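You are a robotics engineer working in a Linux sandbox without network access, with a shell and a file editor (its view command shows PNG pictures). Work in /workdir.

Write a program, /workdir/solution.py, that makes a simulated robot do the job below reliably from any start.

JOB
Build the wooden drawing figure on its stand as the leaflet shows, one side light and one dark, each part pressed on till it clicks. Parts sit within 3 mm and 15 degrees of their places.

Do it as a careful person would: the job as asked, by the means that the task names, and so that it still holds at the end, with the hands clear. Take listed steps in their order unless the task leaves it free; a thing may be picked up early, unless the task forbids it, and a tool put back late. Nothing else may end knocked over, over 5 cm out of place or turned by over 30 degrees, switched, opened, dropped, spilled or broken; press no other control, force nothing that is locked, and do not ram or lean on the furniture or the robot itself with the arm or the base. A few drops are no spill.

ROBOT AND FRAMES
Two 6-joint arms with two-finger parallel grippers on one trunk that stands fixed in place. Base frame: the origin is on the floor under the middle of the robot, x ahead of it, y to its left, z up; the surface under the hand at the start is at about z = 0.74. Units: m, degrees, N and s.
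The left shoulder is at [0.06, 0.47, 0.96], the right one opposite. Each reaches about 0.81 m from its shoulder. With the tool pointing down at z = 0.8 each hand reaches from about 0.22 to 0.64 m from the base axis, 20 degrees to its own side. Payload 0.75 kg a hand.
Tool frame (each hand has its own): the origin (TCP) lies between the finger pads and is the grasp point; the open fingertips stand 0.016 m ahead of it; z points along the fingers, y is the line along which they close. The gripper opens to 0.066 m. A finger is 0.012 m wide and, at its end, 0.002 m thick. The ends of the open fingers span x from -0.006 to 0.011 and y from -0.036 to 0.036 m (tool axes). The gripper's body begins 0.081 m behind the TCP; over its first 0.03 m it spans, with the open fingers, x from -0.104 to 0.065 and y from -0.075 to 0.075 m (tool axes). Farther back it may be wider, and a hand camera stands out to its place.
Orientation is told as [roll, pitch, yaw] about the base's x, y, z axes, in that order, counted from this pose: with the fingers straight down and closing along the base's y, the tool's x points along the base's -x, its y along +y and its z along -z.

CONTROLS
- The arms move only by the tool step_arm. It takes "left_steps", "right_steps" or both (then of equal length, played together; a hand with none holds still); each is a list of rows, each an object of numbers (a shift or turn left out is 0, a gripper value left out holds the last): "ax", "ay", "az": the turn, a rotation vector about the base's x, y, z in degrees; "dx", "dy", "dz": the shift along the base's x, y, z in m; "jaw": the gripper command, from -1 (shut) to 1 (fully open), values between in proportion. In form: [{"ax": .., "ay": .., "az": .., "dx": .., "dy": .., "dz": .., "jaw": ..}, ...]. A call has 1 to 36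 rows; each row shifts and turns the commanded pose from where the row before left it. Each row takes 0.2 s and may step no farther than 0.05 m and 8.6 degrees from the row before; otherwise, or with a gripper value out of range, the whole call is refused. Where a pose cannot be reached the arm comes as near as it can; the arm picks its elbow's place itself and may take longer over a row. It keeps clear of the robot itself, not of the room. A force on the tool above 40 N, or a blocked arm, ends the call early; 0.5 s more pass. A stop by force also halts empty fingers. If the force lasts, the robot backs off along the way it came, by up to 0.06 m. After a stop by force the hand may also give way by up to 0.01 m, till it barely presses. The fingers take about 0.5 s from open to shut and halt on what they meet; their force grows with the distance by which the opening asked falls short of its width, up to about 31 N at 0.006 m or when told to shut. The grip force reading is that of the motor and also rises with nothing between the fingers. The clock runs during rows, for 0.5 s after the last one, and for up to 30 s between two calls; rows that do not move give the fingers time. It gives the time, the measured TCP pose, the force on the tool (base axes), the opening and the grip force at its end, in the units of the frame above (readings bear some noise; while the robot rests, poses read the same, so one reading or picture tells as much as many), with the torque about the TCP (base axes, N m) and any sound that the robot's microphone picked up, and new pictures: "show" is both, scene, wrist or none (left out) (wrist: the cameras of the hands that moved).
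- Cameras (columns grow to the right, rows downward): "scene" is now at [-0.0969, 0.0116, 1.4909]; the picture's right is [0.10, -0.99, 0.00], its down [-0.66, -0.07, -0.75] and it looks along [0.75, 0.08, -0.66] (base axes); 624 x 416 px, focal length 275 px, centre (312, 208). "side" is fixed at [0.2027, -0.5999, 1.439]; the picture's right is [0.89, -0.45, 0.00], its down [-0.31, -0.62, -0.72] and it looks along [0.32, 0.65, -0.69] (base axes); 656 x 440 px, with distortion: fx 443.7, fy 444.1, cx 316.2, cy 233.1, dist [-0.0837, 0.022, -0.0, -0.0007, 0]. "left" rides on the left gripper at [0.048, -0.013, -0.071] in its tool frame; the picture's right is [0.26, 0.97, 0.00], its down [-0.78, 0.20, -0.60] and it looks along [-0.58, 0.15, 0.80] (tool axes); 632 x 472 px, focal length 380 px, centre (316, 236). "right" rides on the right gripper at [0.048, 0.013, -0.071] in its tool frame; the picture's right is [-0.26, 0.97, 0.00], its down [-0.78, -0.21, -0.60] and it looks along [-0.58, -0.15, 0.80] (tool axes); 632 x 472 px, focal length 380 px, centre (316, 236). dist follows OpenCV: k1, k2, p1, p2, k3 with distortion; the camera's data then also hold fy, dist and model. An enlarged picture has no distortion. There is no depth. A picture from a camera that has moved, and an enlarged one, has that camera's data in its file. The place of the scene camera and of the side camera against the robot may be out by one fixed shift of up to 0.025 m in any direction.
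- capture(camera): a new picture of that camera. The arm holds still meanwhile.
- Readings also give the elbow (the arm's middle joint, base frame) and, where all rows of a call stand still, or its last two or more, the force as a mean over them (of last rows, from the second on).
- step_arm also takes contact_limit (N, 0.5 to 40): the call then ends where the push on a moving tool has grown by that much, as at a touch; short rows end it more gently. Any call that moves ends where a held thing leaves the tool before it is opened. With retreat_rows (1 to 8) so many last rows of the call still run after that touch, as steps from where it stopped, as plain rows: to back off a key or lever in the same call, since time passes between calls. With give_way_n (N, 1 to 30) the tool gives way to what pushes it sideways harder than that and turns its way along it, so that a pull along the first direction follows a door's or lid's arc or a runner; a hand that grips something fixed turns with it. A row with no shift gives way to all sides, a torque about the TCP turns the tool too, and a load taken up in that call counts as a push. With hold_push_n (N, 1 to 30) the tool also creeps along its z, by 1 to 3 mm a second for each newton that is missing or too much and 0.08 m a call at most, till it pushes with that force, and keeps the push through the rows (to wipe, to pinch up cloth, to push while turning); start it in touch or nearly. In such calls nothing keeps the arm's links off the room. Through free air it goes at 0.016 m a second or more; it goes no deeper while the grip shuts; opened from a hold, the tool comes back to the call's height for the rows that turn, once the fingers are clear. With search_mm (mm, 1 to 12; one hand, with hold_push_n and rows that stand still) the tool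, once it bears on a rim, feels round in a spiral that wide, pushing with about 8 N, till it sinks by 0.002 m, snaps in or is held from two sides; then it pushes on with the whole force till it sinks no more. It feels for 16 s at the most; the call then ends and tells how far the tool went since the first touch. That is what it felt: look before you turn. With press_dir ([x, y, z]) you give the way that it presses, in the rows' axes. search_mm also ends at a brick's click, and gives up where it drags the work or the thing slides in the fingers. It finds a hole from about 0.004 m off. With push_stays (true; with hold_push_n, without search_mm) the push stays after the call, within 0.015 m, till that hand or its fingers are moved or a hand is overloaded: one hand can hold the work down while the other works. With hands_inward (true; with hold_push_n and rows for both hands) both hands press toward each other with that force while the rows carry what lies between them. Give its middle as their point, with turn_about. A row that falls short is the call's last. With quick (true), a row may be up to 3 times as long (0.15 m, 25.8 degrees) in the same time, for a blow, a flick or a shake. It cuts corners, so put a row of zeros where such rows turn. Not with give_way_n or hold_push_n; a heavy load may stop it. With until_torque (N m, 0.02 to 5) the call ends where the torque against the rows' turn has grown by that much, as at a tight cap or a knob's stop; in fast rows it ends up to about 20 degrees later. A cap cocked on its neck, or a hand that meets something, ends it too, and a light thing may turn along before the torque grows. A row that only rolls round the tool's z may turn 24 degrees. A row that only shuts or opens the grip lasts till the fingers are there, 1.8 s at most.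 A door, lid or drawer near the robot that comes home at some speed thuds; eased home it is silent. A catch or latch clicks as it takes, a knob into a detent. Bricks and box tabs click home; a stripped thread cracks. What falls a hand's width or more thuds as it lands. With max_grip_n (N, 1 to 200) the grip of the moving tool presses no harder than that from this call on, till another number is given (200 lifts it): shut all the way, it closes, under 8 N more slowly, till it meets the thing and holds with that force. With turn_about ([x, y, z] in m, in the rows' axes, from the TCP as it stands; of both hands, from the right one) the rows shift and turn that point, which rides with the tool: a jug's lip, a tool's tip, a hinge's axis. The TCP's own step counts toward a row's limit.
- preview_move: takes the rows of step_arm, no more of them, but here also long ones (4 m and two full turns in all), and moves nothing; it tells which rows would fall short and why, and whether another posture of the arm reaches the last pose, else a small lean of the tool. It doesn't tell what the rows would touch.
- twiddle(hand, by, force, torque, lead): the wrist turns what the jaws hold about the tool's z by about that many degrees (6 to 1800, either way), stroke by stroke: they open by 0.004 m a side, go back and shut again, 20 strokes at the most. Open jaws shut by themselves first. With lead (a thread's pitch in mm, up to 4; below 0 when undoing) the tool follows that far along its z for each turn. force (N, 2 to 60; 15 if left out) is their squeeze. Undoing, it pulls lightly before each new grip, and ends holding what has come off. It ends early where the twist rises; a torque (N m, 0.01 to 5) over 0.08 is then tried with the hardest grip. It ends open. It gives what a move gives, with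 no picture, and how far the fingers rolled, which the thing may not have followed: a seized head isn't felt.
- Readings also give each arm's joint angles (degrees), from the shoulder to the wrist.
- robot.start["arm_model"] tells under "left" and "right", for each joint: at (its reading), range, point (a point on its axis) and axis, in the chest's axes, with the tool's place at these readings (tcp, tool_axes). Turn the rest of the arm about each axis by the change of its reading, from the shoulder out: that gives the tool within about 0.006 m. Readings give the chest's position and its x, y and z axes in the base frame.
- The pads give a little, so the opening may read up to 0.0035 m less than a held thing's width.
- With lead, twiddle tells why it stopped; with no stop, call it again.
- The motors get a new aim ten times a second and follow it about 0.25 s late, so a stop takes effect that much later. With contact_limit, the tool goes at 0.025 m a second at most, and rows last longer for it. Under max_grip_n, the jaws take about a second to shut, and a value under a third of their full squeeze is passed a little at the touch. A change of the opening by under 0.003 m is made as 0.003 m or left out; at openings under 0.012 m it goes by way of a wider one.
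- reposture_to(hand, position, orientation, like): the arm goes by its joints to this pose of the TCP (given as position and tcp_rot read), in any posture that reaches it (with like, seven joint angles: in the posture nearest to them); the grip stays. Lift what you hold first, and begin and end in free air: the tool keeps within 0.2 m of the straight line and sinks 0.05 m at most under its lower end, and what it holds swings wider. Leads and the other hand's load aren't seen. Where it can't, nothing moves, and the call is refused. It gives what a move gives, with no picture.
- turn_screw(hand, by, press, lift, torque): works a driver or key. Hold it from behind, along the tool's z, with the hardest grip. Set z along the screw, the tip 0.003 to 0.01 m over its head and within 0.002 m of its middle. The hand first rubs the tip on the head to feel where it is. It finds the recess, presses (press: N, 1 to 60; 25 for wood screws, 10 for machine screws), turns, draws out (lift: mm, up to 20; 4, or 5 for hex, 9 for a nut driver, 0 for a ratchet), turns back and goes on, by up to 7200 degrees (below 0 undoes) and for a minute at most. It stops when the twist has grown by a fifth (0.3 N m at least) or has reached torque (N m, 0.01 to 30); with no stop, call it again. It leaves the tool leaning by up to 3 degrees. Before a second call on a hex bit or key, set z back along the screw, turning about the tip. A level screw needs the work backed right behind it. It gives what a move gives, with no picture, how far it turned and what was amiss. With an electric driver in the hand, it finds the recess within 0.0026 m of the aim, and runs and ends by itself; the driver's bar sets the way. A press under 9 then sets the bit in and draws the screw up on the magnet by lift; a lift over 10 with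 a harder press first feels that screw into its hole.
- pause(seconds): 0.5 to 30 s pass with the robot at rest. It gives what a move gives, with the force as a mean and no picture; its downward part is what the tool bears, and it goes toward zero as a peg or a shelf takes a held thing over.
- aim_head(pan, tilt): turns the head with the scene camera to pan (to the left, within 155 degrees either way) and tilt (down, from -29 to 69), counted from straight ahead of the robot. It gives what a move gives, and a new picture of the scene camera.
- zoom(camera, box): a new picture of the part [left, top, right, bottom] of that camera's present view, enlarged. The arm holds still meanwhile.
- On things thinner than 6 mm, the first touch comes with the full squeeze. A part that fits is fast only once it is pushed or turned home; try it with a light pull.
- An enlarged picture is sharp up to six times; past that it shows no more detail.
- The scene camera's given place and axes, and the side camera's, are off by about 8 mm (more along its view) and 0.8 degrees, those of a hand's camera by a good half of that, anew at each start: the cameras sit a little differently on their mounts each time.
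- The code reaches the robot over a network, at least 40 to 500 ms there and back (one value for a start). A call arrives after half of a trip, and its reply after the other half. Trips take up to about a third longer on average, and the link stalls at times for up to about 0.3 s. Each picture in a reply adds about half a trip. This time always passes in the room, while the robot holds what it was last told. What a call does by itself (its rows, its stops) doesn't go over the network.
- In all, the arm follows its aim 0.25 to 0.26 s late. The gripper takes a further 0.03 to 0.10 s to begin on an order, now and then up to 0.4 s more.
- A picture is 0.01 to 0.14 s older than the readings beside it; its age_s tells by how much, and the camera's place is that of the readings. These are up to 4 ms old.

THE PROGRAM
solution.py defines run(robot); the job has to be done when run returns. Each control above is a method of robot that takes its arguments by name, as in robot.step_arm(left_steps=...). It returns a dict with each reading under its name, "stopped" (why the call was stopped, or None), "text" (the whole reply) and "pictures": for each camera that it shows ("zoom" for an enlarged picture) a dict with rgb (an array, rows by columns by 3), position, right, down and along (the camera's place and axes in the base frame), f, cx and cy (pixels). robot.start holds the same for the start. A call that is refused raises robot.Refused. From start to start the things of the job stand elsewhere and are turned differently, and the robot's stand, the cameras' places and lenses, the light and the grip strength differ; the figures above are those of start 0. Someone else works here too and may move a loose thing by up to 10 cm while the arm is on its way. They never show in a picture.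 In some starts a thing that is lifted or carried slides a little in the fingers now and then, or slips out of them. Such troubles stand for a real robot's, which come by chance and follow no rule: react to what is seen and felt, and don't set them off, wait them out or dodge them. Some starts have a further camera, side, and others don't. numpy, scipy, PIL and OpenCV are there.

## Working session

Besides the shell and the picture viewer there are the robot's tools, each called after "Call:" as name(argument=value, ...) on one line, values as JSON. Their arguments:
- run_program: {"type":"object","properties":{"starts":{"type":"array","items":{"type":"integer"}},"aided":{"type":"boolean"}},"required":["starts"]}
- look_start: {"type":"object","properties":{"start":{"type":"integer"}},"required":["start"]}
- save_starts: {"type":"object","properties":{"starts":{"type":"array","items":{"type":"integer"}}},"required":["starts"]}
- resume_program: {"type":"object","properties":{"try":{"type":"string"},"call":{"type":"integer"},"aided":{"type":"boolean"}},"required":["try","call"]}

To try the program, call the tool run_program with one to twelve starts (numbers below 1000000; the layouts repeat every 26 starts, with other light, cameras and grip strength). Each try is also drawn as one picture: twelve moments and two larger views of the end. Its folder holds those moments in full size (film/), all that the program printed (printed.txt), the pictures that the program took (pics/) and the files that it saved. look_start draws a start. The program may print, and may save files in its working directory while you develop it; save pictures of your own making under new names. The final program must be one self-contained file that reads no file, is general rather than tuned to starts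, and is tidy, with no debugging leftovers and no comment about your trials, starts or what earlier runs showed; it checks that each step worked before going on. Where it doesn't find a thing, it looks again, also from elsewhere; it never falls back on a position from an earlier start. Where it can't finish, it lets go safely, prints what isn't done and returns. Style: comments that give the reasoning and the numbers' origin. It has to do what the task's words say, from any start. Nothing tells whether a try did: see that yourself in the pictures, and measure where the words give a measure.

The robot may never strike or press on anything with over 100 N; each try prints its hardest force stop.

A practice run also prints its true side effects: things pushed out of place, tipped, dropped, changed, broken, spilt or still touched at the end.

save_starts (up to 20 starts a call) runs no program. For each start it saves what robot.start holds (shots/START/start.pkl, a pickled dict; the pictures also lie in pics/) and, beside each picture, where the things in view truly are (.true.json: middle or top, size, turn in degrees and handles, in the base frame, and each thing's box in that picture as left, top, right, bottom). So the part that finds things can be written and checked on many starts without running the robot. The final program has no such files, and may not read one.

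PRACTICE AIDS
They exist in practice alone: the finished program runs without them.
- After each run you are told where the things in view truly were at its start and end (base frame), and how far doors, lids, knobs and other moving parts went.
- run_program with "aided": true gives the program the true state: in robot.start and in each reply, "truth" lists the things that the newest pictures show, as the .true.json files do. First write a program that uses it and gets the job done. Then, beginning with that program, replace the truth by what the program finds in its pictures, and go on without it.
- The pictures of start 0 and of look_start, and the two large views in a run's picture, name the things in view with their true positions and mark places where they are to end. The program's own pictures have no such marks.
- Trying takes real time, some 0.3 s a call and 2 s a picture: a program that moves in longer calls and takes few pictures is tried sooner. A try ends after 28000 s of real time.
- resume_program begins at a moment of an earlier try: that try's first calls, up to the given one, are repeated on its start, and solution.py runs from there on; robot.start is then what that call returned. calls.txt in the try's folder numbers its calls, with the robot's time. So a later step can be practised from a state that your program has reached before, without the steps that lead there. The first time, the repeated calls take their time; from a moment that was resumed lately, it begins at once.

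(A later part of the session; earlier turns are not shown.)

```bash
cd /workdir && cat lg.py && awk '/STEP dark upper arm/{p=1} p' runs/034_start35/log.txt | cut -c1-230 | head -90
```

```text
import sys,re
run,a,b=sys.argv[1],int(sys.argv[2]),int(sys.argv[3]); pat=sys.argv[4] if len(sys.argv)>4 else None
for l in open(f'runs/{run}/log.txt'):
    w=l.rstrip().split(' '); n=int(w[0][1:]); t=' '.join(w[3:])
    if not a<=n<=b: continue
    if pat=='m':
        if re.match(r' d\d|held|look|settled|tips|miss|closed|stock|figure|put down',t): continue
        t=re.sub(r'inhand.*','',t); t=t.replace("reply step_arm None ",'')
    elif pat and not re.search(pat,t): continue
    print(n,t[:210])
c571 1451s 157p STEP dark upper arm right 0.00 True False [0.0 0.0] False [-0.1 9.4 -3.4] [0.2 -3.4 -9.4]
c575 1462s 158p look right d252 daha:0.87 daupar:0.84 bo:0.81 [-0.5 3.1 1.8] [2.8 0.7 -0.7]
c577 1465s 158p look right d253 daha:0.90 daupar:0.86 [-0.1 3.3 1.5] [2.7 0.3 -0.7]
c579 1469s 158p look right d254 daha:0.89 daupar:0.84 [-0.0 3.5 1.4] [2.7 -0.1 -0.8]
c580 1470s 158p miss [0.6 1.6 0.4] [0.1 -0.0 0.2] tips 0.87 lean [-0.0 -0.0 0.0]
c581 1474s 158p closed 5 16.40 15.82
c582 1476s 158p closed 200 15.70 15.82
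c584 1480s 158p held d255 daupar:0.85 [1.2 0.1 -0.2] [-0.5 0.1 -1.9] 15.70 1
c585 1482s 159p figure d256 hi:0.82 ch:0.76 he:0.78 liupar:0.73 None 0.75 [466.7 -33.3 751.9] [0.9 -0.7 -88.3]
c587 1493s 160p look right d257 he:0.79 [-1.4 -5.3 -5.5] [1.6 0.1 -1.5]
c589 1504s 161p look left d258 st:0.35 dafa:0.85 dafo:0.79 dash:0.68 dath:0.83 hi:0.89 ch:0.84 he:0.89 liupar:0.87 [9.3 2.8 4.7] [2.0 -1.9 2.0]
c590 1507s 161p held d259 daupar:0.81 [1.4 -0.2 0.3] [-0.2 0.7 1.9] 15.40 2
c592 1512s 163p  d260 st:0.78 lith:0.47 dath:0.88 hi:0.67 ch:0.66 he:0.65 liupar:0.69 daupar:0.83
c592 1512s 163p  d261 st:0.78 lith:0.47 dath:0.88 hi:0.67 ch:0.66 he:0.65 liupar:0.69 daupar:0.83
c592 1512s 163p  d262 st:0.78 lith:0.47 dath:0.88 hi:0.67 ch:0.66 he:0.65 liupar:0.69 daupar:0.83
c592 1512s 163p sight [36.1 -3.7 36.5] [-1.8 0.1 -1.6] inhand [0.0 0.0 0.1] [0.1 -0.9 -0.1] off [-2.8 -5.6 -4.1] [2.6 0.9 -0.9] site [466.9 -33.8 752.0] [0.9 -0.7 -88.7]
c595 1520s 163p held d263 daupar:0.81 [0.0 -0.0 -0.0] [-0.0 0.3 0.1] 15.40 1
c597 1524s 163p  d264 st:0.86 lith:0.92 dath:0.91 hi:0.83 ch:0.73 he:0.63 liupar:0.64 daupar:0.83
c597 1524s 163p  d265 st:0.86 lith:0.92 dath:0.91 hi:0.83 ch:0.73 he:0.63 liupar:0.64 daupar:0.83
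c597 1524s 163p  d266 st:0.86 lith:0.92 dath:0.91 hi:0.83 ch:0.73 he:0.63 liupar:0.64 daupar:0.83
c597 1524s 163p sight [-0.3 -0.3 17.3] [0.3 -0.3 0.6] inhand [-0.0 0.0 -0.0] [0.0 0.3 0.2] off [-2.2 -5.1 -4.0] [2.2 0.5 -1.5] site [466.9 -33.8 752.0] [0.9 -0.7 -88.7]
c599 1528s 163p settled True False 0.52
c600 1530s 163p dip [-1.1 0.5 5.3] [-10.1 -6.2 1.7]
c601 1533s 163p down [-0.4 1.3 5.2] [-2.6 -1.8 6.6]
c602 1536s 163p push 3 [-0.9 1.2 4.8] [-9.0 -6.2 7.3] 15.40
c603 1538s 163p held d267 daupar:0.72 [-0.0 -0.0 0.2] [0.0 0.9 0.0] 15.40 1
c605 1544s 164p  d268 st:0.79 lith:0.92 dath:0.92 hi:0.84 ch:0.73 he:0.61 liupar:0.66 daupar:0.70
c605 1544s 164p  d269 st:0.79 lith:0.92 dath:0.92 hi:0.84 ch:0.73 he:0.61 liupar:0.66 daupar:0.70
c605 1544s 164p  d270 st:0.79 lith:0.92 dath:0.92 hi:0.84 ch:0.73 he:0.61 liupar:0.66 daupar:0.70
c605 1544s 164p sight [-0.4 -0.1 0.1] [-1.9 -3.2 -0.0] inhand [-0.1 -0.0 0.0] [-0.0 1.4 0.3] off [-2.8 -4.9 -3.9] [2.3 1.0 -2.2] site [467.6 -33.8 752.0] [0.8 -0.6 -88.1]
c607 1551s 164p push 3 [-0.1 0.4 -0.3] [-10.3 -7.4 4.5] 15.40
c608 1553s 164p push 6 [0.1 0.7 -0.5] [-1.9 -1.3 9.2] 15.40
c609 1556s 164p push 9 [0.2 0.8 -0.5] [0.8 -2.4 14.4] 15.40
c610 1558s 164p push 12 [0.3 0.8 -0.6] [-4.8 -4.3 15.5] 15.40
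c611 1561s 164p push 15 [0.4 0.1 -0.5] [-7.3 -4.6 18.4] 15.40
c612 1564s 164p eased [0.4 -0.2 -0.6] [1.3 1.3 2.0]
c613 1566s 164p held d271 daupar:0.74 [-0.1 0.0 -0.1] [0.2 0.1 -0.4] 15.40 1
c615 1573s 165p  d272 st:0.78 lith:0.91 dath:0.91 hi:0.84 ch:0.73 he:0.61 liupar:0.64 daupar:0.69
c615 1573s 165p  d273 st:0.78 lith:0.91 dath:0.91 hi:0.84 ch:0.73 he:0.61 liupar:0.64 daupar:0.69
c615 1573s 165p  d274 st:0.78 lith:0.91 dath:0.91 hi:0.84 ch:0.73 he:0.61 liupar:0.64 daupar:0.69
c615 1573s 165p sight [-0.3 -0.1 -0.0] [-1.5 -2.5 0.3] inhand [0.2 0.0 -0.2] [-0.0 -0.6 -0.1] off [-2.6 -4.7 -3.8] [2.1 1.1 -2.1] site [467.5 -33.8 752.0] [0.8 -0.6 -87.8]
c623 1592s 165p held d275 daupar:0.72 [1.1 -0.2 0.5] [0.1 -0.1 -0.4] 15.10 1
c625 1599s 166p  d276 st:0.85 lith:0.92 dath:0.91 hi:0.79 ch:0.66 he:0.61 liupar:0.67 daupar:0.73
c625 1599s 166p  d277 st:0.85 lith:0.92 dath:0.91 hi:0.79 ch:0.66 he:0.61 liupar:0.67 daupar:0.73
c625 1599s 166p  d278 st:0.85 lith:0.92 dath:0.91 hi:0.79 ch:0.66 he:0.61 liupar:0.67 daupar:0.73
c625 1599s 166p sight [-0.3 -0.1 0.0] [0.1 -0.3 -0.5] inhand [0.1 -0.1 0.4] [-0.2 0.6 0.1] off [-2.6 -5.1 -4.2] [2.0 1.0 -1.8] site [467.5 -33.6 752.1] [0.8 -0.6 -87.2]
c626 1604s 167p push 3 [0.0 0.1 -0.6] [-10.0 -5.2 4.7] 15.10
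c627 1606s 167p push 6 [0.3 0.7 -0.7] [-3.4 -3.6 9.8] 15.10
c628 1608s 167p push 9 [0.6 1.2 -0.8] [-3.4 -5.1 13.8] 15.10
c629 1610s 167p push 12 [0.7 1.6 -0.8] [-3.2 -4.5 16.9] 15.10
c630 1613s 167p push 15 [1.1 1.7 -0.9] [-9.5 -6.4 19.7] 15.10
c631 1615s 167p eased [1.0 1.5 -0.9] [3.3 1.7 3.1]
c632 1617s 167p held d279 daupar:0.74 [-0.1 0.0 0.1] [0.1 0.4 -0.2] 15.10 1
c634 1623s 167p  d280 st:0.86 lith:0.92 dath:0.91 hi:0.84 ch:0.71 he:0.59 liupar:0.66 daupar:0.70
c634 1623s 167p  d281 st:0.86 lith:0.92 dath:0.91 hi:0.84 ch:0.71 he:0.59 liupar:0.66 daupar:0.70
c634 1623s 167p  d282 st:0.86 lith:0.92 dath:0.91 hi:0.84 ch:0.71 he:0.59 liupar:0.66 daupar:0.70
c634 1623s 167p sight [-0.3 -0.1 0.0] [0.1 -0.4 -2.0] inhand [0.0 0.0 0.0] [-0.1 0.1 -0.0] off [-2.7 -4.7 -4.0] [2.0 1.1 -1.8] site [468.1 -34.0 752.1] [0.8 -0.5 -85.8]
c642 1636s 167p held d283 daupar:0.44 [0.7 -0.3 0.2] [-0.0 0.4 -0.2] 15.40 1
c644 1642s 169p  d284 st:0.86 lith:0.92 dath:0.90 hi:0.79 ch:0.67 he:0.60 liupar:0.66 daupar:0.70
c644 1642s 169p  d285 st:0.86 lith:0.92 dath:0.90 hi:0.79 ch:0.67 he:0.60 liupar:0.66 daupar:0.70
c644 1642s 169p  d286 st:0.86 lith:0.92 dath:0.90 hi:0.79 ch:0.67 he:0.60 liupar:0.66 daupar:0.70
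c644 1642s 169p sight [-0.3 -0.1 0.1] [0.3 -0.5 -0.4] inhand [0.9 -0.2 0.0] [-0.1 0.2 0.3] off [-2.6 -4.6 -4.1] [1.9 1.0 -2.1] site [468.4 -33.9 752.1] [0.7 -0.5 -85.1]
c645 1645s 169p push 3 [0.2 0.3 -0.7] [-5.9 -4.1 6.0] 15.40
c646 1647s 169p push 6 [0.3 1.4 -0.9] [-6.1 -4.7 10.2] 15.40
c647 1649s 169p push 9 [1.5 1.9 -0.9] [-7.4 -4.8 13.0] 15.40
c648 1650s 169p push 12 [1.7 2.2 -0.9] [-3.5 -4.2 17.6] 15.40
c649 1652s 169p push 15 [1.7 2.2 -1.0] [-2.3 -3.8 20.8] 15.40
c650 1653s 169p eased [1.5 1.9 -0.9] [-7.8 -4.1 2.8]
c650 1653s 169p SETBACK the dark upper arm doesn't click
c655 1675s 170p reply step_arm stopped in row 6 (right hand): the force on the tool passed its limit at 61 N (the readings are from after the stop); the commanded pose is now the measured one ['heard: pop', 'stops so far: 1, the h
c655 1675s 170p SETBACK the right arm was stopped (stopped in row 6 (right hand): the force on the tool passed its limit at 61 N (the readings are from after the stop); the commanded pose is now the measured one)
c656 1677s 170p reply step_arm None ['stops so far: 1, the hardest at 61 N']
c657 1679s 170p reply step_arm None ['stops so far: 1, the hardest at 61 N']
c658 1681s 170p reply reposture_to None ['stops so far: 1, the hardest at 61 N']
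c659 1685s 170p reply step_arm stopped in row 5 (right hand): the force on the tool passed its limit at 60 N (the readings are from after the stop); the commanded pose is now the measured one ['stops so far: 2, the hardest at 61 N
c659 1685s 170p SETBACK the right arm was stopped (stopped in row 5 (right hand): the force on the tool passed its limit at 60 N (the readings are from after the stop); the commanded pose is now the measured one)
c660 1687s 170p reply step_arm None ['stops so far: 2, the hardest at 61 N']
c661 1690s 170p reply step_arm None ['stops so far: 2, the hardest at 61 N']
c662 1692s 170p reply reposture_to None ['stops so far: 2, the hardest at 61 N']
c663 1696s 170p reply step_arm stopped in row 5 (right hand): the force on the tool passed its limit at 57 N (the readings are from after the stop); the commanded pose is now the measured one ['stops so far: 3, the hardest at 61 N
c663 1696s 170p SETBACK the right arm was stopped (stopped in row 5 (right hand): the force on the tool passed its limit at 57 N (the readings are from after the stop); the commanded pose is now the measured one)
c664 1699s 170p reply step_arm None ['stops so far: 3, the hardest at 61 N']
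c665 1700s 170p reply step_arm None ['stops so far: 3, the hardest at 61 N']
c666 1702s 170p reply reposture_to None ['stops so far: 3, the hardest at 61 N']
c667 1706s 171p reply step_arm stopped in row 5 (right hand): the force on the tool passed its limit at 50 N (the readings are from after the stop); the commanded pose is now the measured one ['stops so far: 4, the hardest at 61 N
c667 1706s 171p SETBACK the right arm was stopped (stopped in row 5 (right hand): the force on the tool passed its limit at 50 N (the readings are from after the stop); the commanded pose is now the measured one)
```

View /workdir/runs/034_start35/film.png

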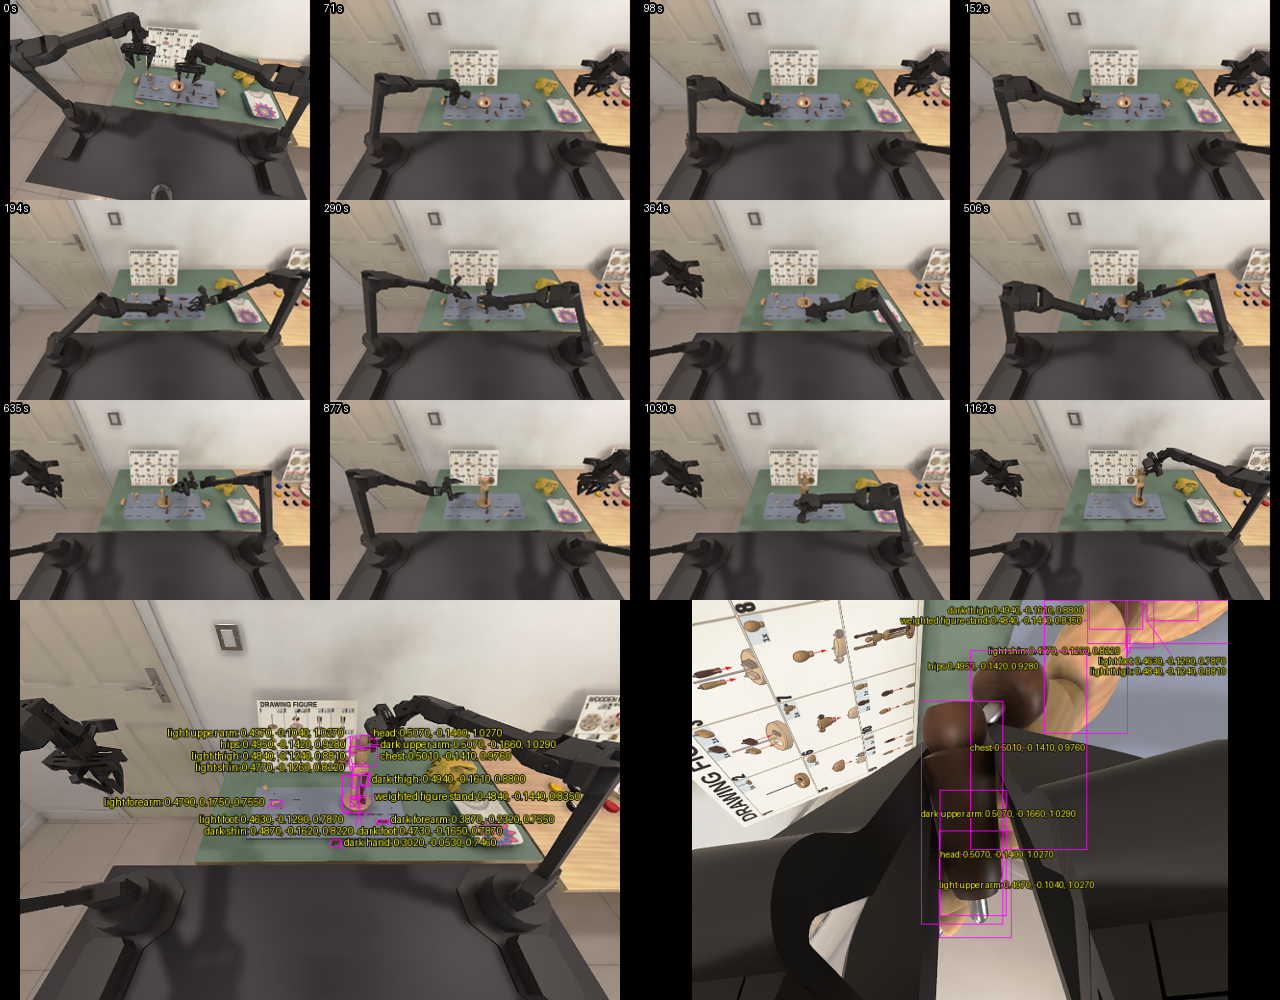

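```bash
cd /workdir && awk '/^#602 /{p=1} /^#608 /{p=0} p' runs/034_start35/raw.txt | grep -v "joint\|elbow\|chest\|left_\|head pan" | cut -c1-260; grep -n "heard\|sound" runs/034_start35/raw.txt | cut -c1-100; grep -n "BUILT\|heard" runs/034_start35/log.txt | cut -c1-100
```

```text
#602 step_arm {'right_steps': ('1 rows', [-0.0, 0.0027, -0.0043], None)} 
time_s: 1075.2
right_position: [0.4673, -0.074, 1.0371]
right_tcp_rot: [9.6, -70.5, 83.8]
right_force: [-9.0, -6.2, 7.3]
right_moment: [-0.17, 0.03, -0.09]
right_finger_gap: 0.0154
right_grasp_force: 33.4
#603 capture {'camera': 'right'} 
taken
#604 zoom {'camera': 'scene', 'box': [282.32972252483773, 126.29306012358737, 386.32972252483773, 195.6263934569207]} 
6.00 times; it has an f, cx and cy of its own
#605 zoom {'camera': 'left', 'box': [186.03071921090765, 53.93417370102421, 442.08522541719395, 245.16475428546588]} 
2.47 times; it has an f, cx and cy of its own
#606 step_arm {'right_steps': ('2 rows', [0, 0, 0], None), 'max_grip_n': 200} 
time_s: 1078.7
right_position: [0.468, -0.0738, 1.032]
right_tcp_rot: [9.9, -70.1, 83.6]
right_force: [-4.6, -3.4, 5.4]
right_mean force: [-5.09, -3.76, 5.16]
right_moment: [0.02, 0.02, 0.0]
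right_finger_gap: 0.0154
right_grasp_force: 33.2
#607 step_arm {'right_steps': ('1 rows', [0.0002, 0.0002, 0.0], None)} 
time_s: 1079.8
right_position: [0.4683, -0.0736, 1.0321]
right_tcp_rot: [9.8, -70.1, 83.7]
right_force: [-10.3, -7.4, 4.5]
right_moment: [0.03, -0.09, -0.06]
right_finger_gap: 0.0154
right_grasp_force: 33.0
1442:heard: snap
2431:heard: snap
3404:heard: snap
4063:heard: snap
4706:heard: snap
5327:heard: snap
5918:heard: snap
6937:heard: snap
7646:heard: snap
8217:heard: snap
9642:heard: pop
65:c100 369s 73p reply step_arm None ['heard: snap']
68:c105 379s 73p BUILT light foot 0 [0.0 -0.0 0.8]
110:c165 548s 84p reply step_arm None ['heard: snap']
113:c170 557s 84p BUILT dark foot 0 [-0.0 -0.0 -0.9]
160:c232 712s 102p reply step_arm None ['heard: snap']
163:c237 718s 102p BUILT light shin 0 [-0.0 0.0 -0.0]
194:c276 810s 110p reply step_arm None ['heard: snap']
197:c281 817s 110p BUILT dark shin 0 [0.0 -0.0 0.0]
233:c322 918s 116p reply step_arm None ['heard: snap']
236:c327 926s 116p BUILT light thigh 0 [-0.0 -0.0 -0.0]
272:c367 1022s 124p reply step_arm None ['heard: snap']
275:c372 1029s 125p BUILT dark thigh 0 [0.0 -0.0 0.0]
305:c408 1109s 131p reply step_arm None ['heard: snap']
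308:c414 1117s 131p BUILT hips 0 [0.0 0.0 0.1]
355:c477 1259s 145p reply step_arm None ['heard: snap']
358:c482 1265s 145p BUILT chest 0 [-0.0 -0.0 0.2]
393:c526 1353s 150p reply step_arm None ['heard: snap']
396:c531 1360s 150p BUILT head 0 [0.0 0.0 0.0]
426:c566 1444s 157p reply step_arm None ['heard: snap']
429:c571 1451s 157p BUILT light upper arm 0 [0.0 0.0 0.0]
499:c655 1675s 170p reply step_arm stopped in row 6 (right hand): the force on the tool passed its l
```

```bash
cd /workdir && python3 lg.py 034_start0 0 200 | cut -c1-200 | grep -v "^[0-9]*  d[0-9]" | tail -75; awk '/^#154 /{p=1} /^#157 /{p=0} p' runs/034_start0/raw.txt | grep -v "chest\|left_\|head pan" | cut -c1-400
```

```text
42 miss [0.8 -0.2 4.4] [-0.1 0.3 -0.1] tips 4.81 lean [-0.0 0.0 0.0]
43 closed 5 14.40 14.30
44 closed 200 13.40 14.30
46 held d013 dafo:0.70 [0.4 -1.0 -1.3] [2.1 3.5 1.6] 13.40 1
48 look right d014 ch:0.86 [2.2 -1.6 1.8] [-2.5 -0.7 0.6]
50 look right d015 ch:0.61 [1.5 -1.0 1.5] [-3.0 -0.8 0.5]
51 put down 1 [-0.6 -0.1 -1.6] [-10.0 -5.1 2.2]
55 look right d016 daupar:0.82 ch:0.35 dafo:0.73 bo:0.80 [3.4 -1.2 0.6] [-0.5 -0.3 1.1]
55 STEP light foot left 13.63 False False [0.0 4.0] False [7.7 -0.0 -6.4] [-6.4 0.0 -7.7]
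59 look left d017 st:0.74 lifo:0.88 bo:0.85 [5.0 -0.7 1.0] [0.2 -1.1 4.4]
61 look left d018 st:0.76 lifo:0.84 bo:0.84 [3.2 -0.6 0.3] [0.2 -1.0 4.5]
63 look left d019 st:0.75 lifo:0.72 bo:0.82 [3.0 -0.7 0.2] [-0.3 -1.4 4.2]
64 miss [0.3 1.1 0.4] [0.1 -0.2 -0.3] tips 0.96 lean [-0.0 -0.0 0.0]
65 closed 5 44.40 43.35
66 closed 200 42.40 43.35
68 held d020 lifo:0.85 [-2.6 0.3 -3.8] [3.8 1.4 -0.9] 42.40 1
71 look left d021 he:0.87 lith:0.62 lifa:0.83 [-5.7 -2.9 -3.4] [-0.6 1.0 3.7]
73 look left d022 lish:0.49 he:0.85 [-5.6 -2.5 -3.4] [-0.6 1.5 3.4]
74 put down 1 [1.3 0.8 1.2] [-6.7 4.7 11.3]
78 look left d023 lish:0.91 he:0.94 lith:0.65 lifa:0.75 lifo:0.82 [-5.0 -3.3 -2.4] [-0.3 1.6 3.8]
78 STEP stand left 1.60 True False [0.0 0.0] False [2.5 -4.3 -8.7] [-4.3 7.5 -5.0]
81 look left d024 lish:0.86 he:0.86 lith:0.53 lifa:0.63 hi:0.81 lifo:0.84 [3.3 -6.1 1.5] [0.6 -0.3 3.4]
83 look left d025 lish:0.87 he:0.90 lith:0.71 lifa:0.60 hi:0.68 lifo:0.78 [3.0 -5.1 -0.7] [0.5 -0.5 3.4]
85 look left d026 lish:0.86 he:0.88 lith:0.66 lifa:0.61 lifo:0.72 [2.8 -4.5 -2.0] [0.6 -0.9 3.4]
86 miss [1.2 -1.2 0.8] [0.1 -0.1 -0.3] tips 110.18 lean [0.0 -0.0 0.0]
87 closed 5 4.90 4.39
88 closed 200 4.70 4.39
90 held d027 st:0.83 [1.8 0.0 -1.0] [1.0 -0.1 2.0] 4.70 1
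92 look left d028 dath:0.85 daha:0.83 daupar:0.75 dash:0.70 dafa:0.82 ch:0.20 dafo:0.88 [4.7 2.5 3.7] [0.7 -1.0 3.7]
94 look left d029 dath:0.81 daha:0.88 daupar:0.81 dash:0.72 dafa:0.79 [4.3 3.5 4.8] [1.0 -0.9 3.7]
95 put down 1 [0.9 -1.0 6.7] [-4.3 7.4 -2.3]
100 look left d030 dath:0.82 daha:0.88 daupar:0.60 dash:0.78 dafa:0.80 ch:0.04 dafo:0.62 [3.5 5.7 7.5] [0.6 -0.9 3.7]
108 stock doubtful ['dark thigh', 'chest'] dark thigh:1.77 stand:1.73 chest:1.03 MISSING []
108 STEP stand left 0.11 True False [0.0 0.0] False [1.3 -4.8 -8.7] [-2.2 8.4 -5.0]
111 look left d031 daha:0.91 daupar:0.83 dash:0.72 dafa:0.55 dafo:0.92 dath:0.86 ch:0.60 [2.5 3.8 5.4] [-0.5 -0.8 3.8]
113 look left d032 daha:0.93 daupar:0.74 dash:0.72 dafa:0.53 dafo:0.90 dath:0.82 ch:0.68 [2.8 4.1 4.5] [-0.4 -0.9 3.9]
115 look left d033 daha:0.91 daupar:0.79 dash:0.67 dafa:0.57 dafo:0.75 dath:0.75 ch:0.69 [2.9 4.2 4.2] [-0.3 -0.9 3.9]
117 miss [-0.1 0.7 -1.7] [0.1 0.4 -0.1] tips 107.71 lean [0.0 0.0 -0.0]
118 closed 5 4.80 4.46
119 closed 200 4.40 4.46
121 held d034 st:0.77 [2.0 -0.2 -8.2] [0.2 -0.4 0.4] 4.40 1
123 look left d035 daha:0.93 daupar:0.83 dash:0.85 dafa:0.85 dath:0.86 [3.7 6.8 2.7] [-1.1 -0.9 4.0]
125 look left d036 daha:0.93 daupar:0.80 dash:0.81 dafa:0.85 dath:0.68 [3.7 6.2 2.3] [-1.0 -0.8 3.9]
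126 put down 1 [-0.9 -2.0 5.5] [-7.3 6.9 -1.6]
131 look left d037 daha:0.93 daupar:0.92 dash:0.81 dafa:0.87 ch:0.62 [2.6 8.1 1.4] [-1.2 -1.0 3.8]
139 stock doubtful [] stand:1.69 MISSING []
139 STEP light foot left 5.00 True False [0.0 0.0] False [7.7 0.3 -6.4] [-6.4 -0.3 -7.7]
142 look left d038 lish:0.71 he:0.87 lith:0.91 lifa:0.65 lifo:0.83 bo:0.59 [-2.1 6.1 -2.8] [-0.5 1.6 3.5]
144 look left d039 lish:0.62 he:0.85 lifa:0.31 lifo:0.81 bo:0.44 [-2.3 5.8 -3.7] [-0.4 1.6 3.5]
146 look left d040 lish:0.65 he:0.81 lifa:0.26 lifo:0.77 bo:0.43 [-2.8 6.0 -3.5] [-0.4 1.7 3.7]
147 miss [-0.6 -0.6 0.2] [0.0 0.3 -0.1] tips 1.50 lean [-0.0 -0.0 0.0]
148 closed 5 17.30 17.44
149 closed 200 16.60 17.44
151 held d041 lifo:0.77 [-1.3 0.3 0.3] [1.5 -0.1 -1.0] 16.60 1
152 figure d042 st:0.83 None 0.83 [439.4 35.0 749.1] [0.0 -0.0 -87.7]
155 look left d043 he:0.92 lith:0.67 lifa:0.72 st:0.84 [0.9 -1.8 -3.4] [1.2 -0.0 3.9]
156 reply step_arm None ["right hand out of reach, approached as far as the arm can: row 25 (row 25: the arm would meet the robot's body; short by 0.008 m and 1.0 degrees)"]
156 SETBACK the right arm was stopped (out of reach)
164 look left d044 lish:0.54 he:0.89 lifa:0.76 hi:0.57 st:0.52 bo:0.88 [-2.6 3.7 -4.1] [-0.9 1.2 3.2]
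166 look left d045 he:0.78 lifa:0.52 bo:0.58 [-3.1 3.9 -3.9] [-0.9 1.4 3.2]
167 put down 1 [-0.7 0.1 0.4] [-8.2 2.7 8.6]
171 look left d046 lish:0.68 he:0.90 lith:0.92 lifa:0.64 hi:0.48 lifo:0.84 bo:0.65 [-2.7 4.9 -3.1] [-0.5 1.6 3.4]
179 stock doubtful [] stand:1.68 MISSING []
179 STEP light foot left 7.55 True False [0.0 0.0] False [6.0 0.3 -8.0] [8.0 0.3 6.0]
182 look left d047 lith:0.88 lifa:0.76 lifo:0.83 bo:0.83 [0.5 4.6 -1.0] [0.8 -1.0 3.2]
184 look left d048 lifo:0.82 bo:0.83 [0.1 4.7 -1.3] [0.6 -1.2 3.2]
186 look left d049 lifo:0.83 [0.1 4.5 -1.3] [0.7 -1.1 3.2]
187 miss [-1.1 -0.5 -0.3] [-0.2 0.1 -0.3] tips 1.23 lean [-0.0 -0.0 0.0]
188 closed 5 17.20 17.44
189 closed 200 16.60 17.44
191 held d050 lifo:0.74 [0.0 0.2 -0.1] [-2.8 -1.2 -1.8] 16.40 1
192 figure d051 st:0.83 None 0.83 [439.3 34.9 749.1] [0.0 -0.0 -87.7]
195 look left d052 st:0.84 [-0.3 -2.5 -2.4] [-1.1 0.3 3.6]
196 reply step_arm None ["right hand out of reach, approached as far as the arm can: row 25 (row 25: the arm would meet the robot's body; short by 0.01 m and 2.0 degrees)"]
196 SETBACK the right arm was stopped (out of reach)
time_s: 320.9
right_position: [0.2729, -0.5114, 1.0576]
right_tcp_rot: [-2.5, 0.6, 0.8]
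right_force: [0.9, 0.1, 0.1]
right_moment: [0.04, 0.01, -0.04]
right_finger_gap: 0.0224
right_grasp_force: 0.1
right_joint angles: [-8.6, -26.9, 0.0, 116.4, -2.6, 90.7, -9.5]
right_elbow: [-0.022, -0.4581, 1.254]
left joints allow a turn about the tool's z of: [290.0, -50.0]
#155 capture {'camera': 'left'} 
taken
#156 step_arm {'right_steps': ('26 rows', [0.0135, 0.4161, -0.2146], None)} 
time_s: 328.2
right_position: [0.2946, -0.1008, 0.8485]
right_tcp_rot: [-54.9, -33.1, 102.4]
right_force: [0.4, 1.7, 3.9]
right_moment: [-0.03, -0.13, -0.11]
right_finger_gap: 0.0224
right_grasp_force: 0.1
right_joint angles: [72.0, 21.2, 0.0, 134.6, -127.9, 43.9, 106.7]
right_elbow: [0.1112, -0.314, 1.218]
right hand out of reach, approached as far as the arm can: row 25 (row 25: the arm would meet the robot's body; short by 0.008 m and 1.0 degrees)
right joints allow a turn about the tool's z of: [60.0, -20.0]
```

```bash
cd /workdir && python3 lg.py 034_start28 0 330 | cut -c1-190 | grep -v "^[0-9]*  d[0-9]" | awk '$1>95'
```

```text
97 look right d029 daha:0.87 dash:0.79 dath:0.67 dafo:0.72 [2.2 0.8 1.5] [1.6 2.5 3.4]
97 STEP dark foot right 13.85 False False [0.5 0.0] False [3.8 6.6 -6.4] [-3.2 -5.6 -7.7]
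101 look right d030 dash:0.79 dafo:0.63 bo:0.84 [0.2 -1.9 -0.6] [-0.3 -2.6 2.8]
103 look right d031 dash:0.68 dafo:0.60 [-0.4 -3.0 -0.1] [-0.3 -1.9 3.1]
105 look right d032 dafo:0.60 [-0.2 -2.8 -0.2] [-0.3 -2.4 3.4]
108 miss [1.5 1.9 4.5] [0.2 0.6 -0.4] tips 5.20 lean [-4.1 4.9 0.0]
110 look right d033 dash:0.75 dafo:0.72 bo:0.80 [1.2 -1.9 0.1] [-0.6 -3.2 2.7]
110 STEP dark foot right 19.74 False False [0.0 0.0] False [-0.0 -7.7 -6.4] [0.0 6.4 -7.7]
113 look right d034 dash:0.72 dafo:0.77 bo:0.77 [1.8 -2.0 -1.0] [-0.2 -3.5 2.8]
115 look right d035 dash:0.66 dafo:0.68 [1.2 -2.8 -2.3] [-0.4 -3.3 3.2]
117 look right d036 dafo:0.65 [0.9 -3.1 -1.4] [-0.7 -3.9 3.6]
120 miss [0.4 2.2 3.7] [0.4 0.4 -0.1] tips 4.09 lean [0.0 0.0 -0.0]
121 closed 5 43.20 43.35
122 closed 200 42.70 43.35
124 held d037 dafo:0.65 [1.1 -0.6 -1.7] [-2.7 7.5 -2.2] 42.70 1
127 look right d038 liha:0.01 [1.9 0.5 -0.4] [0.3 2.2 3.1]
129 look right d039 liha:0.01 [1.9 0.5 -0.4] [0.3 2.2 3.1]
130 put down 0 [0.3 1.0 7.8] [-11.1 -5.6 18.4]
134 look right d040 liha:0.00 dath:0.83 dafo:0.83 [-1.9 0.3 -6.2] [-1.5 3.5 0.6]
134 STEP stand right 4.65 True False [1.0 0.0] False [-1.6 5.8 -8.0] [2.1 -7.7 -6.0]
137 look right d041  [3.2 -1.1 0.5] [-0.5 -0.0 3.2]
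139 look right d042  [3.2 -1.1 0.5] [-0.5 -0.0 3.2]
141 look right d043  [3.2 -1.1 0.5] [-0.5 -0.0 3.2]
142 miss [-0.2 0.9 0.7] [0.0 -0.1 -0.1] tips 117.53 lean [1.0 -9.4 0.0]
143 closed 5 4.80 4.08
144 closed 200 4.80 4.08
146 held d044 st:0.90 [-1.6 -0.2 1.4] [0.6 -4.9 0.4] 4.60 1
147 reply step_arm stopped in row 2 (right hand): the force on the tool passed its limit at 40 N (the readings are from after the stop); the commanded pose is now the measured one ['stops so
147 SETBACK the right arm was stopped (stopped in row 2 (right hand): the force on the tool passed its limit at 40 N (the readings are from after the stop); the commanded pose is now the mea
148 reply step_arm None ['stops so far: 1, the hardest at 40 N']
149 reply step_arm None ['stops so far: 1, the hardest at 40 N']
150 reply reposture_to None ['stops so far: 1, the hardest at 40 N']
151 reply step_arm stopped in row 3 (right hand): the force on the tool passed its limit at 40 N (the readings are from after the stop); the commanded pose is now the measured one ['stops so
151 SETBACK the right arm was stopped (stopped in row 3 (right hand): the force on the tool passed its limit at 40 N (the readings are from after the stop); the commanded pose is now the mea
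152 reply step_arm None ['stops so far: 2, the hardest at 40 N']
153 reply step_arm None ['stops so far: 2, the hardest at 40 N']
154 reply reposture_to None ['stops so far: 2, the hardest at 40 N']
155 reply step_arm None ['stops so far: 2, the hardest at 40 N']
156 look right d045 hi:0.93 liupar:0.44 bo:0.95 [-1.4 0.1 -1.9] [-1.4 1.3 3.5]
157 reply step_arm None ['stops so far: 2, the hardest at 40 N']
158 look right d046 hi:0.93 liupar:0.43 bo:0.94 [-1.1 -0.0 -2.4] [-1.3 1.5 3.6]
159 reply step_arm None ['stops so far: 2, the hardest at 40 N']
159 put down 1 [-0.9 0.3 5.7] [-3.2 -6.9 -2.2]
160 reply step_arm None ['stops so far: 2, the hardest at 40 N']
161 reply step_arm None ['stops so far: 2, the hardest at 40 N']
162 reply step_arm None ['stops so far: 2, the hardest at 40 N']
163 reply step_arm None ['stops so far: 2, the hardest at 40 N']
164 look right d047 daupar:0.83 hi:0.87 liupar:0.47 bo:0.93 [-1.7 0.6 -1.7] [-1.3 1.9 3.4]
165 reply step_arm None ['stops so far: 2, the hardest at 40 N']
171 stock doubtful ['light hand', 'dark forearm'] dark forearm:1.71 stand:1.68 light hand:1.23 MISSING []
171 STEP stand right 0.11 False False [0.0 0.0] False [9.8 -0.0 -1.7] [-1.7 0.0 -9.8]
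172 reply step_arm None ['stops so far: 2, the hardest at 40 N']
173 reply step_arm None ['stops so far: 2, the hardest at 40 N']
174 look right d048 bo:0.93 [-0.8 -1.4 -3.1] [-0.9 1.9 3.2]
175 reply step_arm None ['stops so far: 2, the hardest at 40 N']
176 look right d049 bo:0.93 [-0.8 -1.4 -3.1] [-0.9 1.9 3.2]
177 reply step_arm None ['stops so far: 2, the hardest at 40 N']
178 look right d050 bo:0.93 [-0.8 -1.4 -3.1] [-0.9 1.9 3.2]
179 reply step_arm None ['stops so far: 2, the hardest at 40 N']
179 miss [-1.7 0.4 -0.8] [-0.0 0.0 0.1] tips 112.21 lean [0.0 0.0 -0.0]
180 reply step_arm None ['stops so far: 2, the hardest at 40 N']
180 closed 5 2.40 3.12
181 reply step_arm None ['stops so far: 2, the hardest at 40 N']
182 reply step_arm None ['stops so far: 2, the hardest at 40 N']
183 look right d051 bo:0.93 [-0.8 -1.4 -3.1] [-0.9 1.9 3.2]
183 STEP stand right 0.11 False False [0.0 0.0] False [-1.8 6.7 -7.2] [-1.9 6.9 6.9]
184 reply step_arm None ['stops so far: 2, the hardest at 40 N']
185 reply step_arm None ['stops so far: 2, the hardest at 40 N']
186 look right d052 daupar:0.86 dash:0.28 st:0.68 bo:0.80 [6.6 1.3 5.6] [-2.8 2.4 2.5]
187 reply step_arm None ['stops so far: 2, the hardest at 40 N']
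188 look right d053 daupar:0.81 dash:0.75 st:0.71 bo:0.77 [5.6 0.3 3.4] [-3.6 2.7 2.1]
189 reply step_arm None ['stops so far: 2, the hardest at 40 N']
190 look right d054 daupar:0.78 dash:0.77 st:0.47 [5.3 0.5 2.7] [-3.6 2.7 2.1]
191 reply step_arm None ['stops so far: 2, the hardest at 40 N']
191 miss [-0.4 0.3 -1.4] [-0.3 -0.2 0.0] tips 108.22 lean [0.0 0.0 -0.0]
192 reply step_arm None ['stops so far: 2, the hardest at 40 N']
192 closed 5 4.80 3.98
193 reply step_arm None ['stops so far: 2, the hardest at 40 N']
193 closed 200 4.30 3.98
194 reply step_arm None ['stops so far: 2, the hardest at 40 N']
195 held d055 st:0.82 [-2.2 0.1 0.9] [0.4 0.6 -0.4] 4.30 1
196 reply step_arm None ['stops so far: 2, the hardest at 40 N']
197 look right d056 daupar:0.88 bo:0.81 [3.7 0.3 3.5] [-3.4 2.8 1.8]
198 reply step_arm None ['stops so far: 2, the hardest at 40 N']
199 look right d057 daupar:0.85 bo:0.78 [4.1 0.5 3.1] [-3.7 2.6 1.8]
200 reply step_arm None ['stops so far: 2, the hardest at 40 N']
200 put down 1 [0.6 0.6 3.1] [-6.3 -5.5 -2.6]
201 reply step_arm None ['stops so far: 2, the hardest at 40 N']
202 reply step_arm None ['stops so far: 2, the hardest at 40 N']
203 reply step_arm None ['stops so far: 2, the hardest at 40 N']
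204 reply step_arm None ['stops so far: 2, the hardest at 40 N']
205 look right d058 daupar:0.81 dash:0.78 st:0.88 bo:0.52 [3.2 1.3 4.0] [-3.2 2.6 1.9]
206 reply step_arm None ['stops so far: 2, the hardest at 40 N']
212 stock doubtful ['light hand'] stand:1.69 light hand:1.23 MISSING []
212 STEP stand right 0.11 False False [0.0 0.0] False [9.8 -0.0 -1.7] [-1.7 0.0 -9.8]
213 reply step_arm None ['stops so far: 2, the hardest at 40 N']
214 reply step_arm None ['stops so far: 2, the hardest at 40 N']
215 look right d059 bo:0.52 [-0.8 -1.4 -3.1] [-0.9 1.9 3.2]
216 reply step_arm None ['stops so far: 2, the hardest at 40 N']
217 look right d060 bo:0.52 [-0.8 -1.4 -3.1] [-0.9 1.9 3.2]
218 reply step_arm None ['stops so far: 2, the hardest at 40 N']
219 look right d061 bo:0.52 [-0.8 -1.4 -3.1] [-0.9 1.9 3.2]
220 reply step_arm None ['stops so far: 2, the hardest at 40 N']
220 miss [-0.6 0.2 -0.7] [-0.1 -0.3 -0.0] tips 112.43 lean [0.0 0.0 -0.0]
221 reply step_arm None ['stops so far: 2, the hardest at 40 N']
221 closed 5 2.20 3.12
222 reply step_arm None ['stops so far: 2, the hardest at 40 N']
223 reply step_arm None ['stops so far: 2, the hardest at 40 N']
224 look right d062 bo:0.52 [-0.8 -1.4 -3.1] [-0.9 1.9 3.2]
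224 STEP stand right 0.11 False False [0.0 0.0] False [6.9 -0.0 -7.2] [7.2 -0.0 6.9]
225 reply step_arm None ['stops so far: 2, the hardest at 40 N']
226 reply step_arm None ['stops so far: 2, the hardest at 40 N']
227 look right d063 daupar:0.84 liupar:0.81 ch:0.76 st:0.89 bo:0.73 [0.7 -4.3 -8.0] [2.2 -1.4 3.3]
228 reply step_arm None ['stops so far: 2, the hardest at 40 N']
229 look right d064 daupar:0.81 ch:0.85 st:0.79 bo:0.79 [0.5 -4.3 -8.1] [2.4 -1.0 3.3]
230 reply step_arm None ['stops so far: 2, the hardest at 40 N']
231 look right d065 daupar:0.81 st:0.74 bo:0.81 [0.6 -4.8 -7.5] [2.8 -0.9 3.3]
232 reply step_arm None ['stops so far: 2, the hardest at 40 N']
233 reply step_arm None ['stops so far: 2, the hardest at 40 N']
233 miss [0.6 0.5 0.3] [0.0 0.2 0.2] tips 110.00 lean [-0.0 0.0 0.0]
234 reply step_arm None ['stops so far: 2, the hardest at 40 N']
234 closed 5 4.80 3.83
235 reply step_arm None ['stops so far: 2, the hardest at 40 N']
235 closed 200 4.30 3.83
236 reply step_arm None ['stops so far: 2, the hardest at 40 N']
237 held d066 st:0.81 [-2.4 0.0 0.0] [-0.3 1.3 0.2] 4.30 1
238 reply step_arm None ['stops so far: 2, the hardest at 40 N']
239 look right d067 daupar:0.83 hi:0.94 liupar:0.82 ch:0.90 bo:0.91 [-1.2 -3.4 -2.1] [1.9 -1.2 3.2]
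240 reply step_arm None ['stops so far: 2, the hardest at 40 N']
241 look right d068 daupar:0.86 bo:0.83 [-1.3 -4.0 -1.3] [1.7 -1.4 3.3]
242 reply step_arm None ['stops so far: 2, the hardest at 40 N']
242 put down 1 [1.2 -0.5 5.5] [-8.9 -16.1 -1.5]
243 reply step_arm None ['stops so far: 2, the hardest at 40 N']
244 reply step_arm None ['stops so far: 2, the hardest at 40 N']
245 reply step_arm None ['stops so far: 2, the hardest at 40 N']
246 reply step_arm None ['stops so far: 2, the hardest at 40 N']
247 look right d069 daupar:0.84 ch:0.90 st:0.89 bo:0.90 [-1.1 -4.8 -7.7] [2.3 -0.9 3.0]
248 reply step_arm None ['stops so far: 2, the hardest at 40 N']
254 stock doubtful ['light hand'] stand:1.69 light hand:1.18 MISSING []
254 STEP stand right 0.20 False False [0.0 0.0] False [-2.5 9.5 -1.7] [-0.4 1.7 9.8]
255 reply step_arm None ['stops so far: 2, the hardest at 40 N']
256 reply step_arm None ['stops so far: 2, the hardest at 40 N']
257 look right d070 he:0.89 hi:0.94 dash:0.69 liupar:0.40 ch:0.78 st:0.72 bo:0.87 [14.9 -10.8 1.0] [-3.4 -0.3 3.1]
258 reply step_arm None ['stops so far: 2, the hardest at 40 N']
259 look right d071 he:0.88 hi:0.96 lith:0.61 liupar:0.45 ch:0.78 st:0.72 bo:0.89 [15.5 -10.0 -0.2] [-3.5 -0.4 3.0]
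260 reply step_arm None ['stops so far: 2, the hardest at 40 N']
261 look right d072 he:0.87 lish:0.64 hi:0.95 lith:0.66 liupar:0.39 lifa:0.73 ch:0.75 st:0.75 bo:0.91 [15.5 -10.8 -0.0] [-3.3 -0.3 3.0]
262 reply step_arm None ['stops so far: 2, the hardest at 40 N']
262 miss [1.2 -0.0 0.1] [-0.3 0.5 -0.0] tips 133.28 lean [-0.0 -0.0 0.0]
263 reply step_arm None ['stops so far: 2, the hardest at 40 N']
263 closed 5 2.90 3.24
264 reply step_arm None ['stops so far: 2, the hardest at 40 N']
264 closed 200 2.90 3.24
265 reply step_arm None ['stops so far: 2, the hardest at 40 N']
266 SETBACK the stand has left the fingers
267 reply step_arm None ['stops so far: 2, the hardest at 40 N']
268 reply step_arm None ['stops so far: 2, the hardest at 40 N']
269 reply step_arm None ['stops so far: 2, the hardest at 40 N']
275 stock doubtful ['light hand'] light hand:1.23 MISSING ['stand']
276 reply step_arm None ['stops so far: 2, the hardest at 40 N']
277 look left d073 lish:0.90 daupar:0.84 ch:0.87 bo:0.92 [0.9 3.4 -2.4] [-1.2 -2.5 -0.5]
277 stock doubtful [] MISSING ['stand']
278 reply step_arm None ['stops so far: 2, the hardest at 40 N']
279 reply step_arm None ['stops so far: 2, the hardest at 40 N']
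280 look right d074 dath:0.37 dafo:0.89 [-1.7 7.9 1.2] [-1.6 -1.4 2.6]
280 stock doubtful ['dark thigh', 'dark foot'] light foot:1.57 MISSING ['stand', 'dark foot', 'dark thigh']
281 reply step_arm None ['stops so far: 2, the hardest at 40 N']
282 reply step_arm None ['stops so far: 2, the hardest at 40 N']
283 look left d075 he:0.91 lish:0.89 lith:0.85 bo:0.93 [5.4 2.2 2.1] [-1.1 -0.8 -0.7]
283 stock doubtful [] MISSING ['stand', 'dark foot', 'dark thigh']
284 reply step_arm None ['stops so far: 2, the hardest at 40 N']
285 look left d076 daupar:0.88 hi:0.86 dash:0.81 ch:0.87 bo:0.92 [4.4 -4.5 0.7] [0.3 -1.0 -0.9]
285 stock doubtful ['dark shin'] dark shin:1.49 MISSING ['stand', 'dark foot', 'dark thigh']
286 reply step_arm None ['stops so far: 2, the hardest at 40 N']
287 look left d077 he:0.95 lish:0.70 lith:0.88 lifa:0.81 bo:0.90 [10.8 1.2 -3.5] [-0.3 -0.7 -1.3]
287 stock doubtful ['light shin'] light shin:1.25 MISSING ['stand', 'dark foot', 'dark thigh']
288 reply step_arm None ['stops so far: 2, the hardest at 40 N']
289 reply step_arm None ['stops so far: 2, the hardest at 40 N']
290 look right d078 dafa:0.93 liha:0.25 [1.9 5.7 -1.9] [-2.5 -2.0 2.2]
290 stock doubtful ['dark forearm', 'light hand'] light forearm:1.52 light hand:1.34 MISSING ['stand', 'dark foot', 'dark thigh', 'dark forearm']
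291 reply step_arm stopped in row 7 (right hand): the held thing left the tool; the commanded pose is now the measured one ['stops so far: 2, the hardest at 40 N', 'stopped in row 7 (right h
291 SETBACK the right arm was stopped (stopped in row 7 (right hand): the held thing left the tool; the commanded pose is now the measured one)
292 reply step_arm None ['stops so far: 2, the hardest at 40 N']
293 reply step_arm None ['stops so far: 2, the hardest at 40 N']
294 reply reposture_to None ['stops so far: 2, the hardest at 40 N']
295 reply step_arm None ['stops so far: 2, the hardest at 40 N']
301 stock doubtful ['light foot', 'light forearm', 'light hand'] dark thigh:1.72 dark forearm:1.71 dark foot:1.69 light foot:1.63 light forearm:1.57 light hand:1.15 MISSING ['stand']
302 reply step_arm None ['stops so far: 2, the hardest at 40 N']
303 look right d079 daupar:0.91 bo:0.81 [-0.1 -1.7 7.0] [-3.4 2.4 2.4]
303 stock doubtful ['dark upper arm'] MISSING ['stand', 'dark upper arm']
304 reply step_arm None ['stops so far: 2, the hardest at 40 N']
305 reply step_arm None ['stops so far: 2, the hardest at 40 N']
306 look left d080 he:0.83 lith:0.88 lish:0.88 lifo:0.61 bo:0.92 [6.3 1.0 1.1] [-0.9 -0.4 -0.7]
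306 stock doubtful [] MISSING ['stand', 'dark upper arm']
307 reply step_arm None ['stops so far: 2, the hardest at 40 N']
308 reply step_arm None ['stops so far: 2, the hardest at 40 N']
309 look right d081 daha:0.83 dath:0.82 dafa:0.87 dafo:0.86 [-0.0 8.1 0.5] [-1.6 -1.0 2.5]
309 stock doubtful ['dark hand', 'dark thigh', 'dark forearm', 'dark foot'] light thigh:1.74 light forearm:1.73 light hand:1.69 MISSING ['stand', 'dark foot', 'dark thigh', 'dark upper arm',
310 reply step_arm None ['stops so far: 2, the hardest at 40 N']
311 reply step_arm None ['stops so far: 2, the hardest at 40 N']
312 look left d082 hi:0.82 liupar:0.55 ch:0.86 lish:0.88 lifo:0.81 bo:0.95 [0.3 -1.0 -1.2] [-1.1 -1.9 -0.7]
312 stock doubtful ['hips', 'light upper arm'] dark upper arm:1.54 hips:1.31 MISSING ['stand', 'dark foot', 'dark thigh', 'dark forearm', 'dark hand']
313 reply step_arm None ['stops so far: 2, the hardest at 40 N']
314 look left d083 he:0.94 lish:0.64 bo:0.80 [10.9 -0.4 -3.2] [-0.5 -1.6 -1.2]
314 stock doubtful ['light shin'] light shin:1.16 MISSING ['stand', 'dark foot', 'dark thigh', 'dark forearm', 'dark hand']
315 reply step_arm None ['stops so far: 2, the hardest at 40 N']
316 reply step_arm None ['stops so far: 2, the hardest at 40 N']
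317 look right d084  [1.5 5.9 -1.6] [-2.4 -2.0 1.9]
317 stock doubtful [] MISSING ['stand', 'dark foot', 'dark thigh', 'dark forearm', 'dark hand']
318 reply step_arm None ['stops so far: 2, the hardest at 40 N']
319 look right d085  [1.2 -0.5 -0.8] [-0.1 -1.4 3.0]
319 stock doubtful [] MISSING ['stand', 'dark foot', 'dark thigh', 'dark forearm', 'dark hand']
320 reply step_arm None ['stops so far: 2, the hardest at 40 N']
321 look right d086 bo:0.91 [0.6 -2.0 -2.1] [0.6 -1.6 3.1]
321 stock doubtful [] MISSING ['stand', 'dark foot', 'dark thigh', 'dark forearm', 'dark hand']
322 reply step_arm None ['stops so far: 2, the hardest at 40 N']
323 look right d087 daupar:0.90 bo:0.93 [1.1 -0.3 -2.5] [2.0 0.0 3.4]
323 stock doubtful [] MISSING ['stand', 'dark foot', 'dark thigh', 'dark forearm', 'dark hand']
324 reply step_arm None ['stops so far: 2, the hardest at 40 N']
325 reply step_arm None ['stops so far: 2, the hardest at 40 N']
326 look left d088 he:0.92 liupar:0.74 ch:0.72 lish:0.85 bo:0.87 [6.0 2.2 -1.3] [1.2 -0.2 -0.3]
326 stock doubtful ['chest'] MISSING ['stand', 'dark foot', 'dark thigh', 'dark forearm', 'dark hand']
326 SETBACK the stand is not to be seen
```

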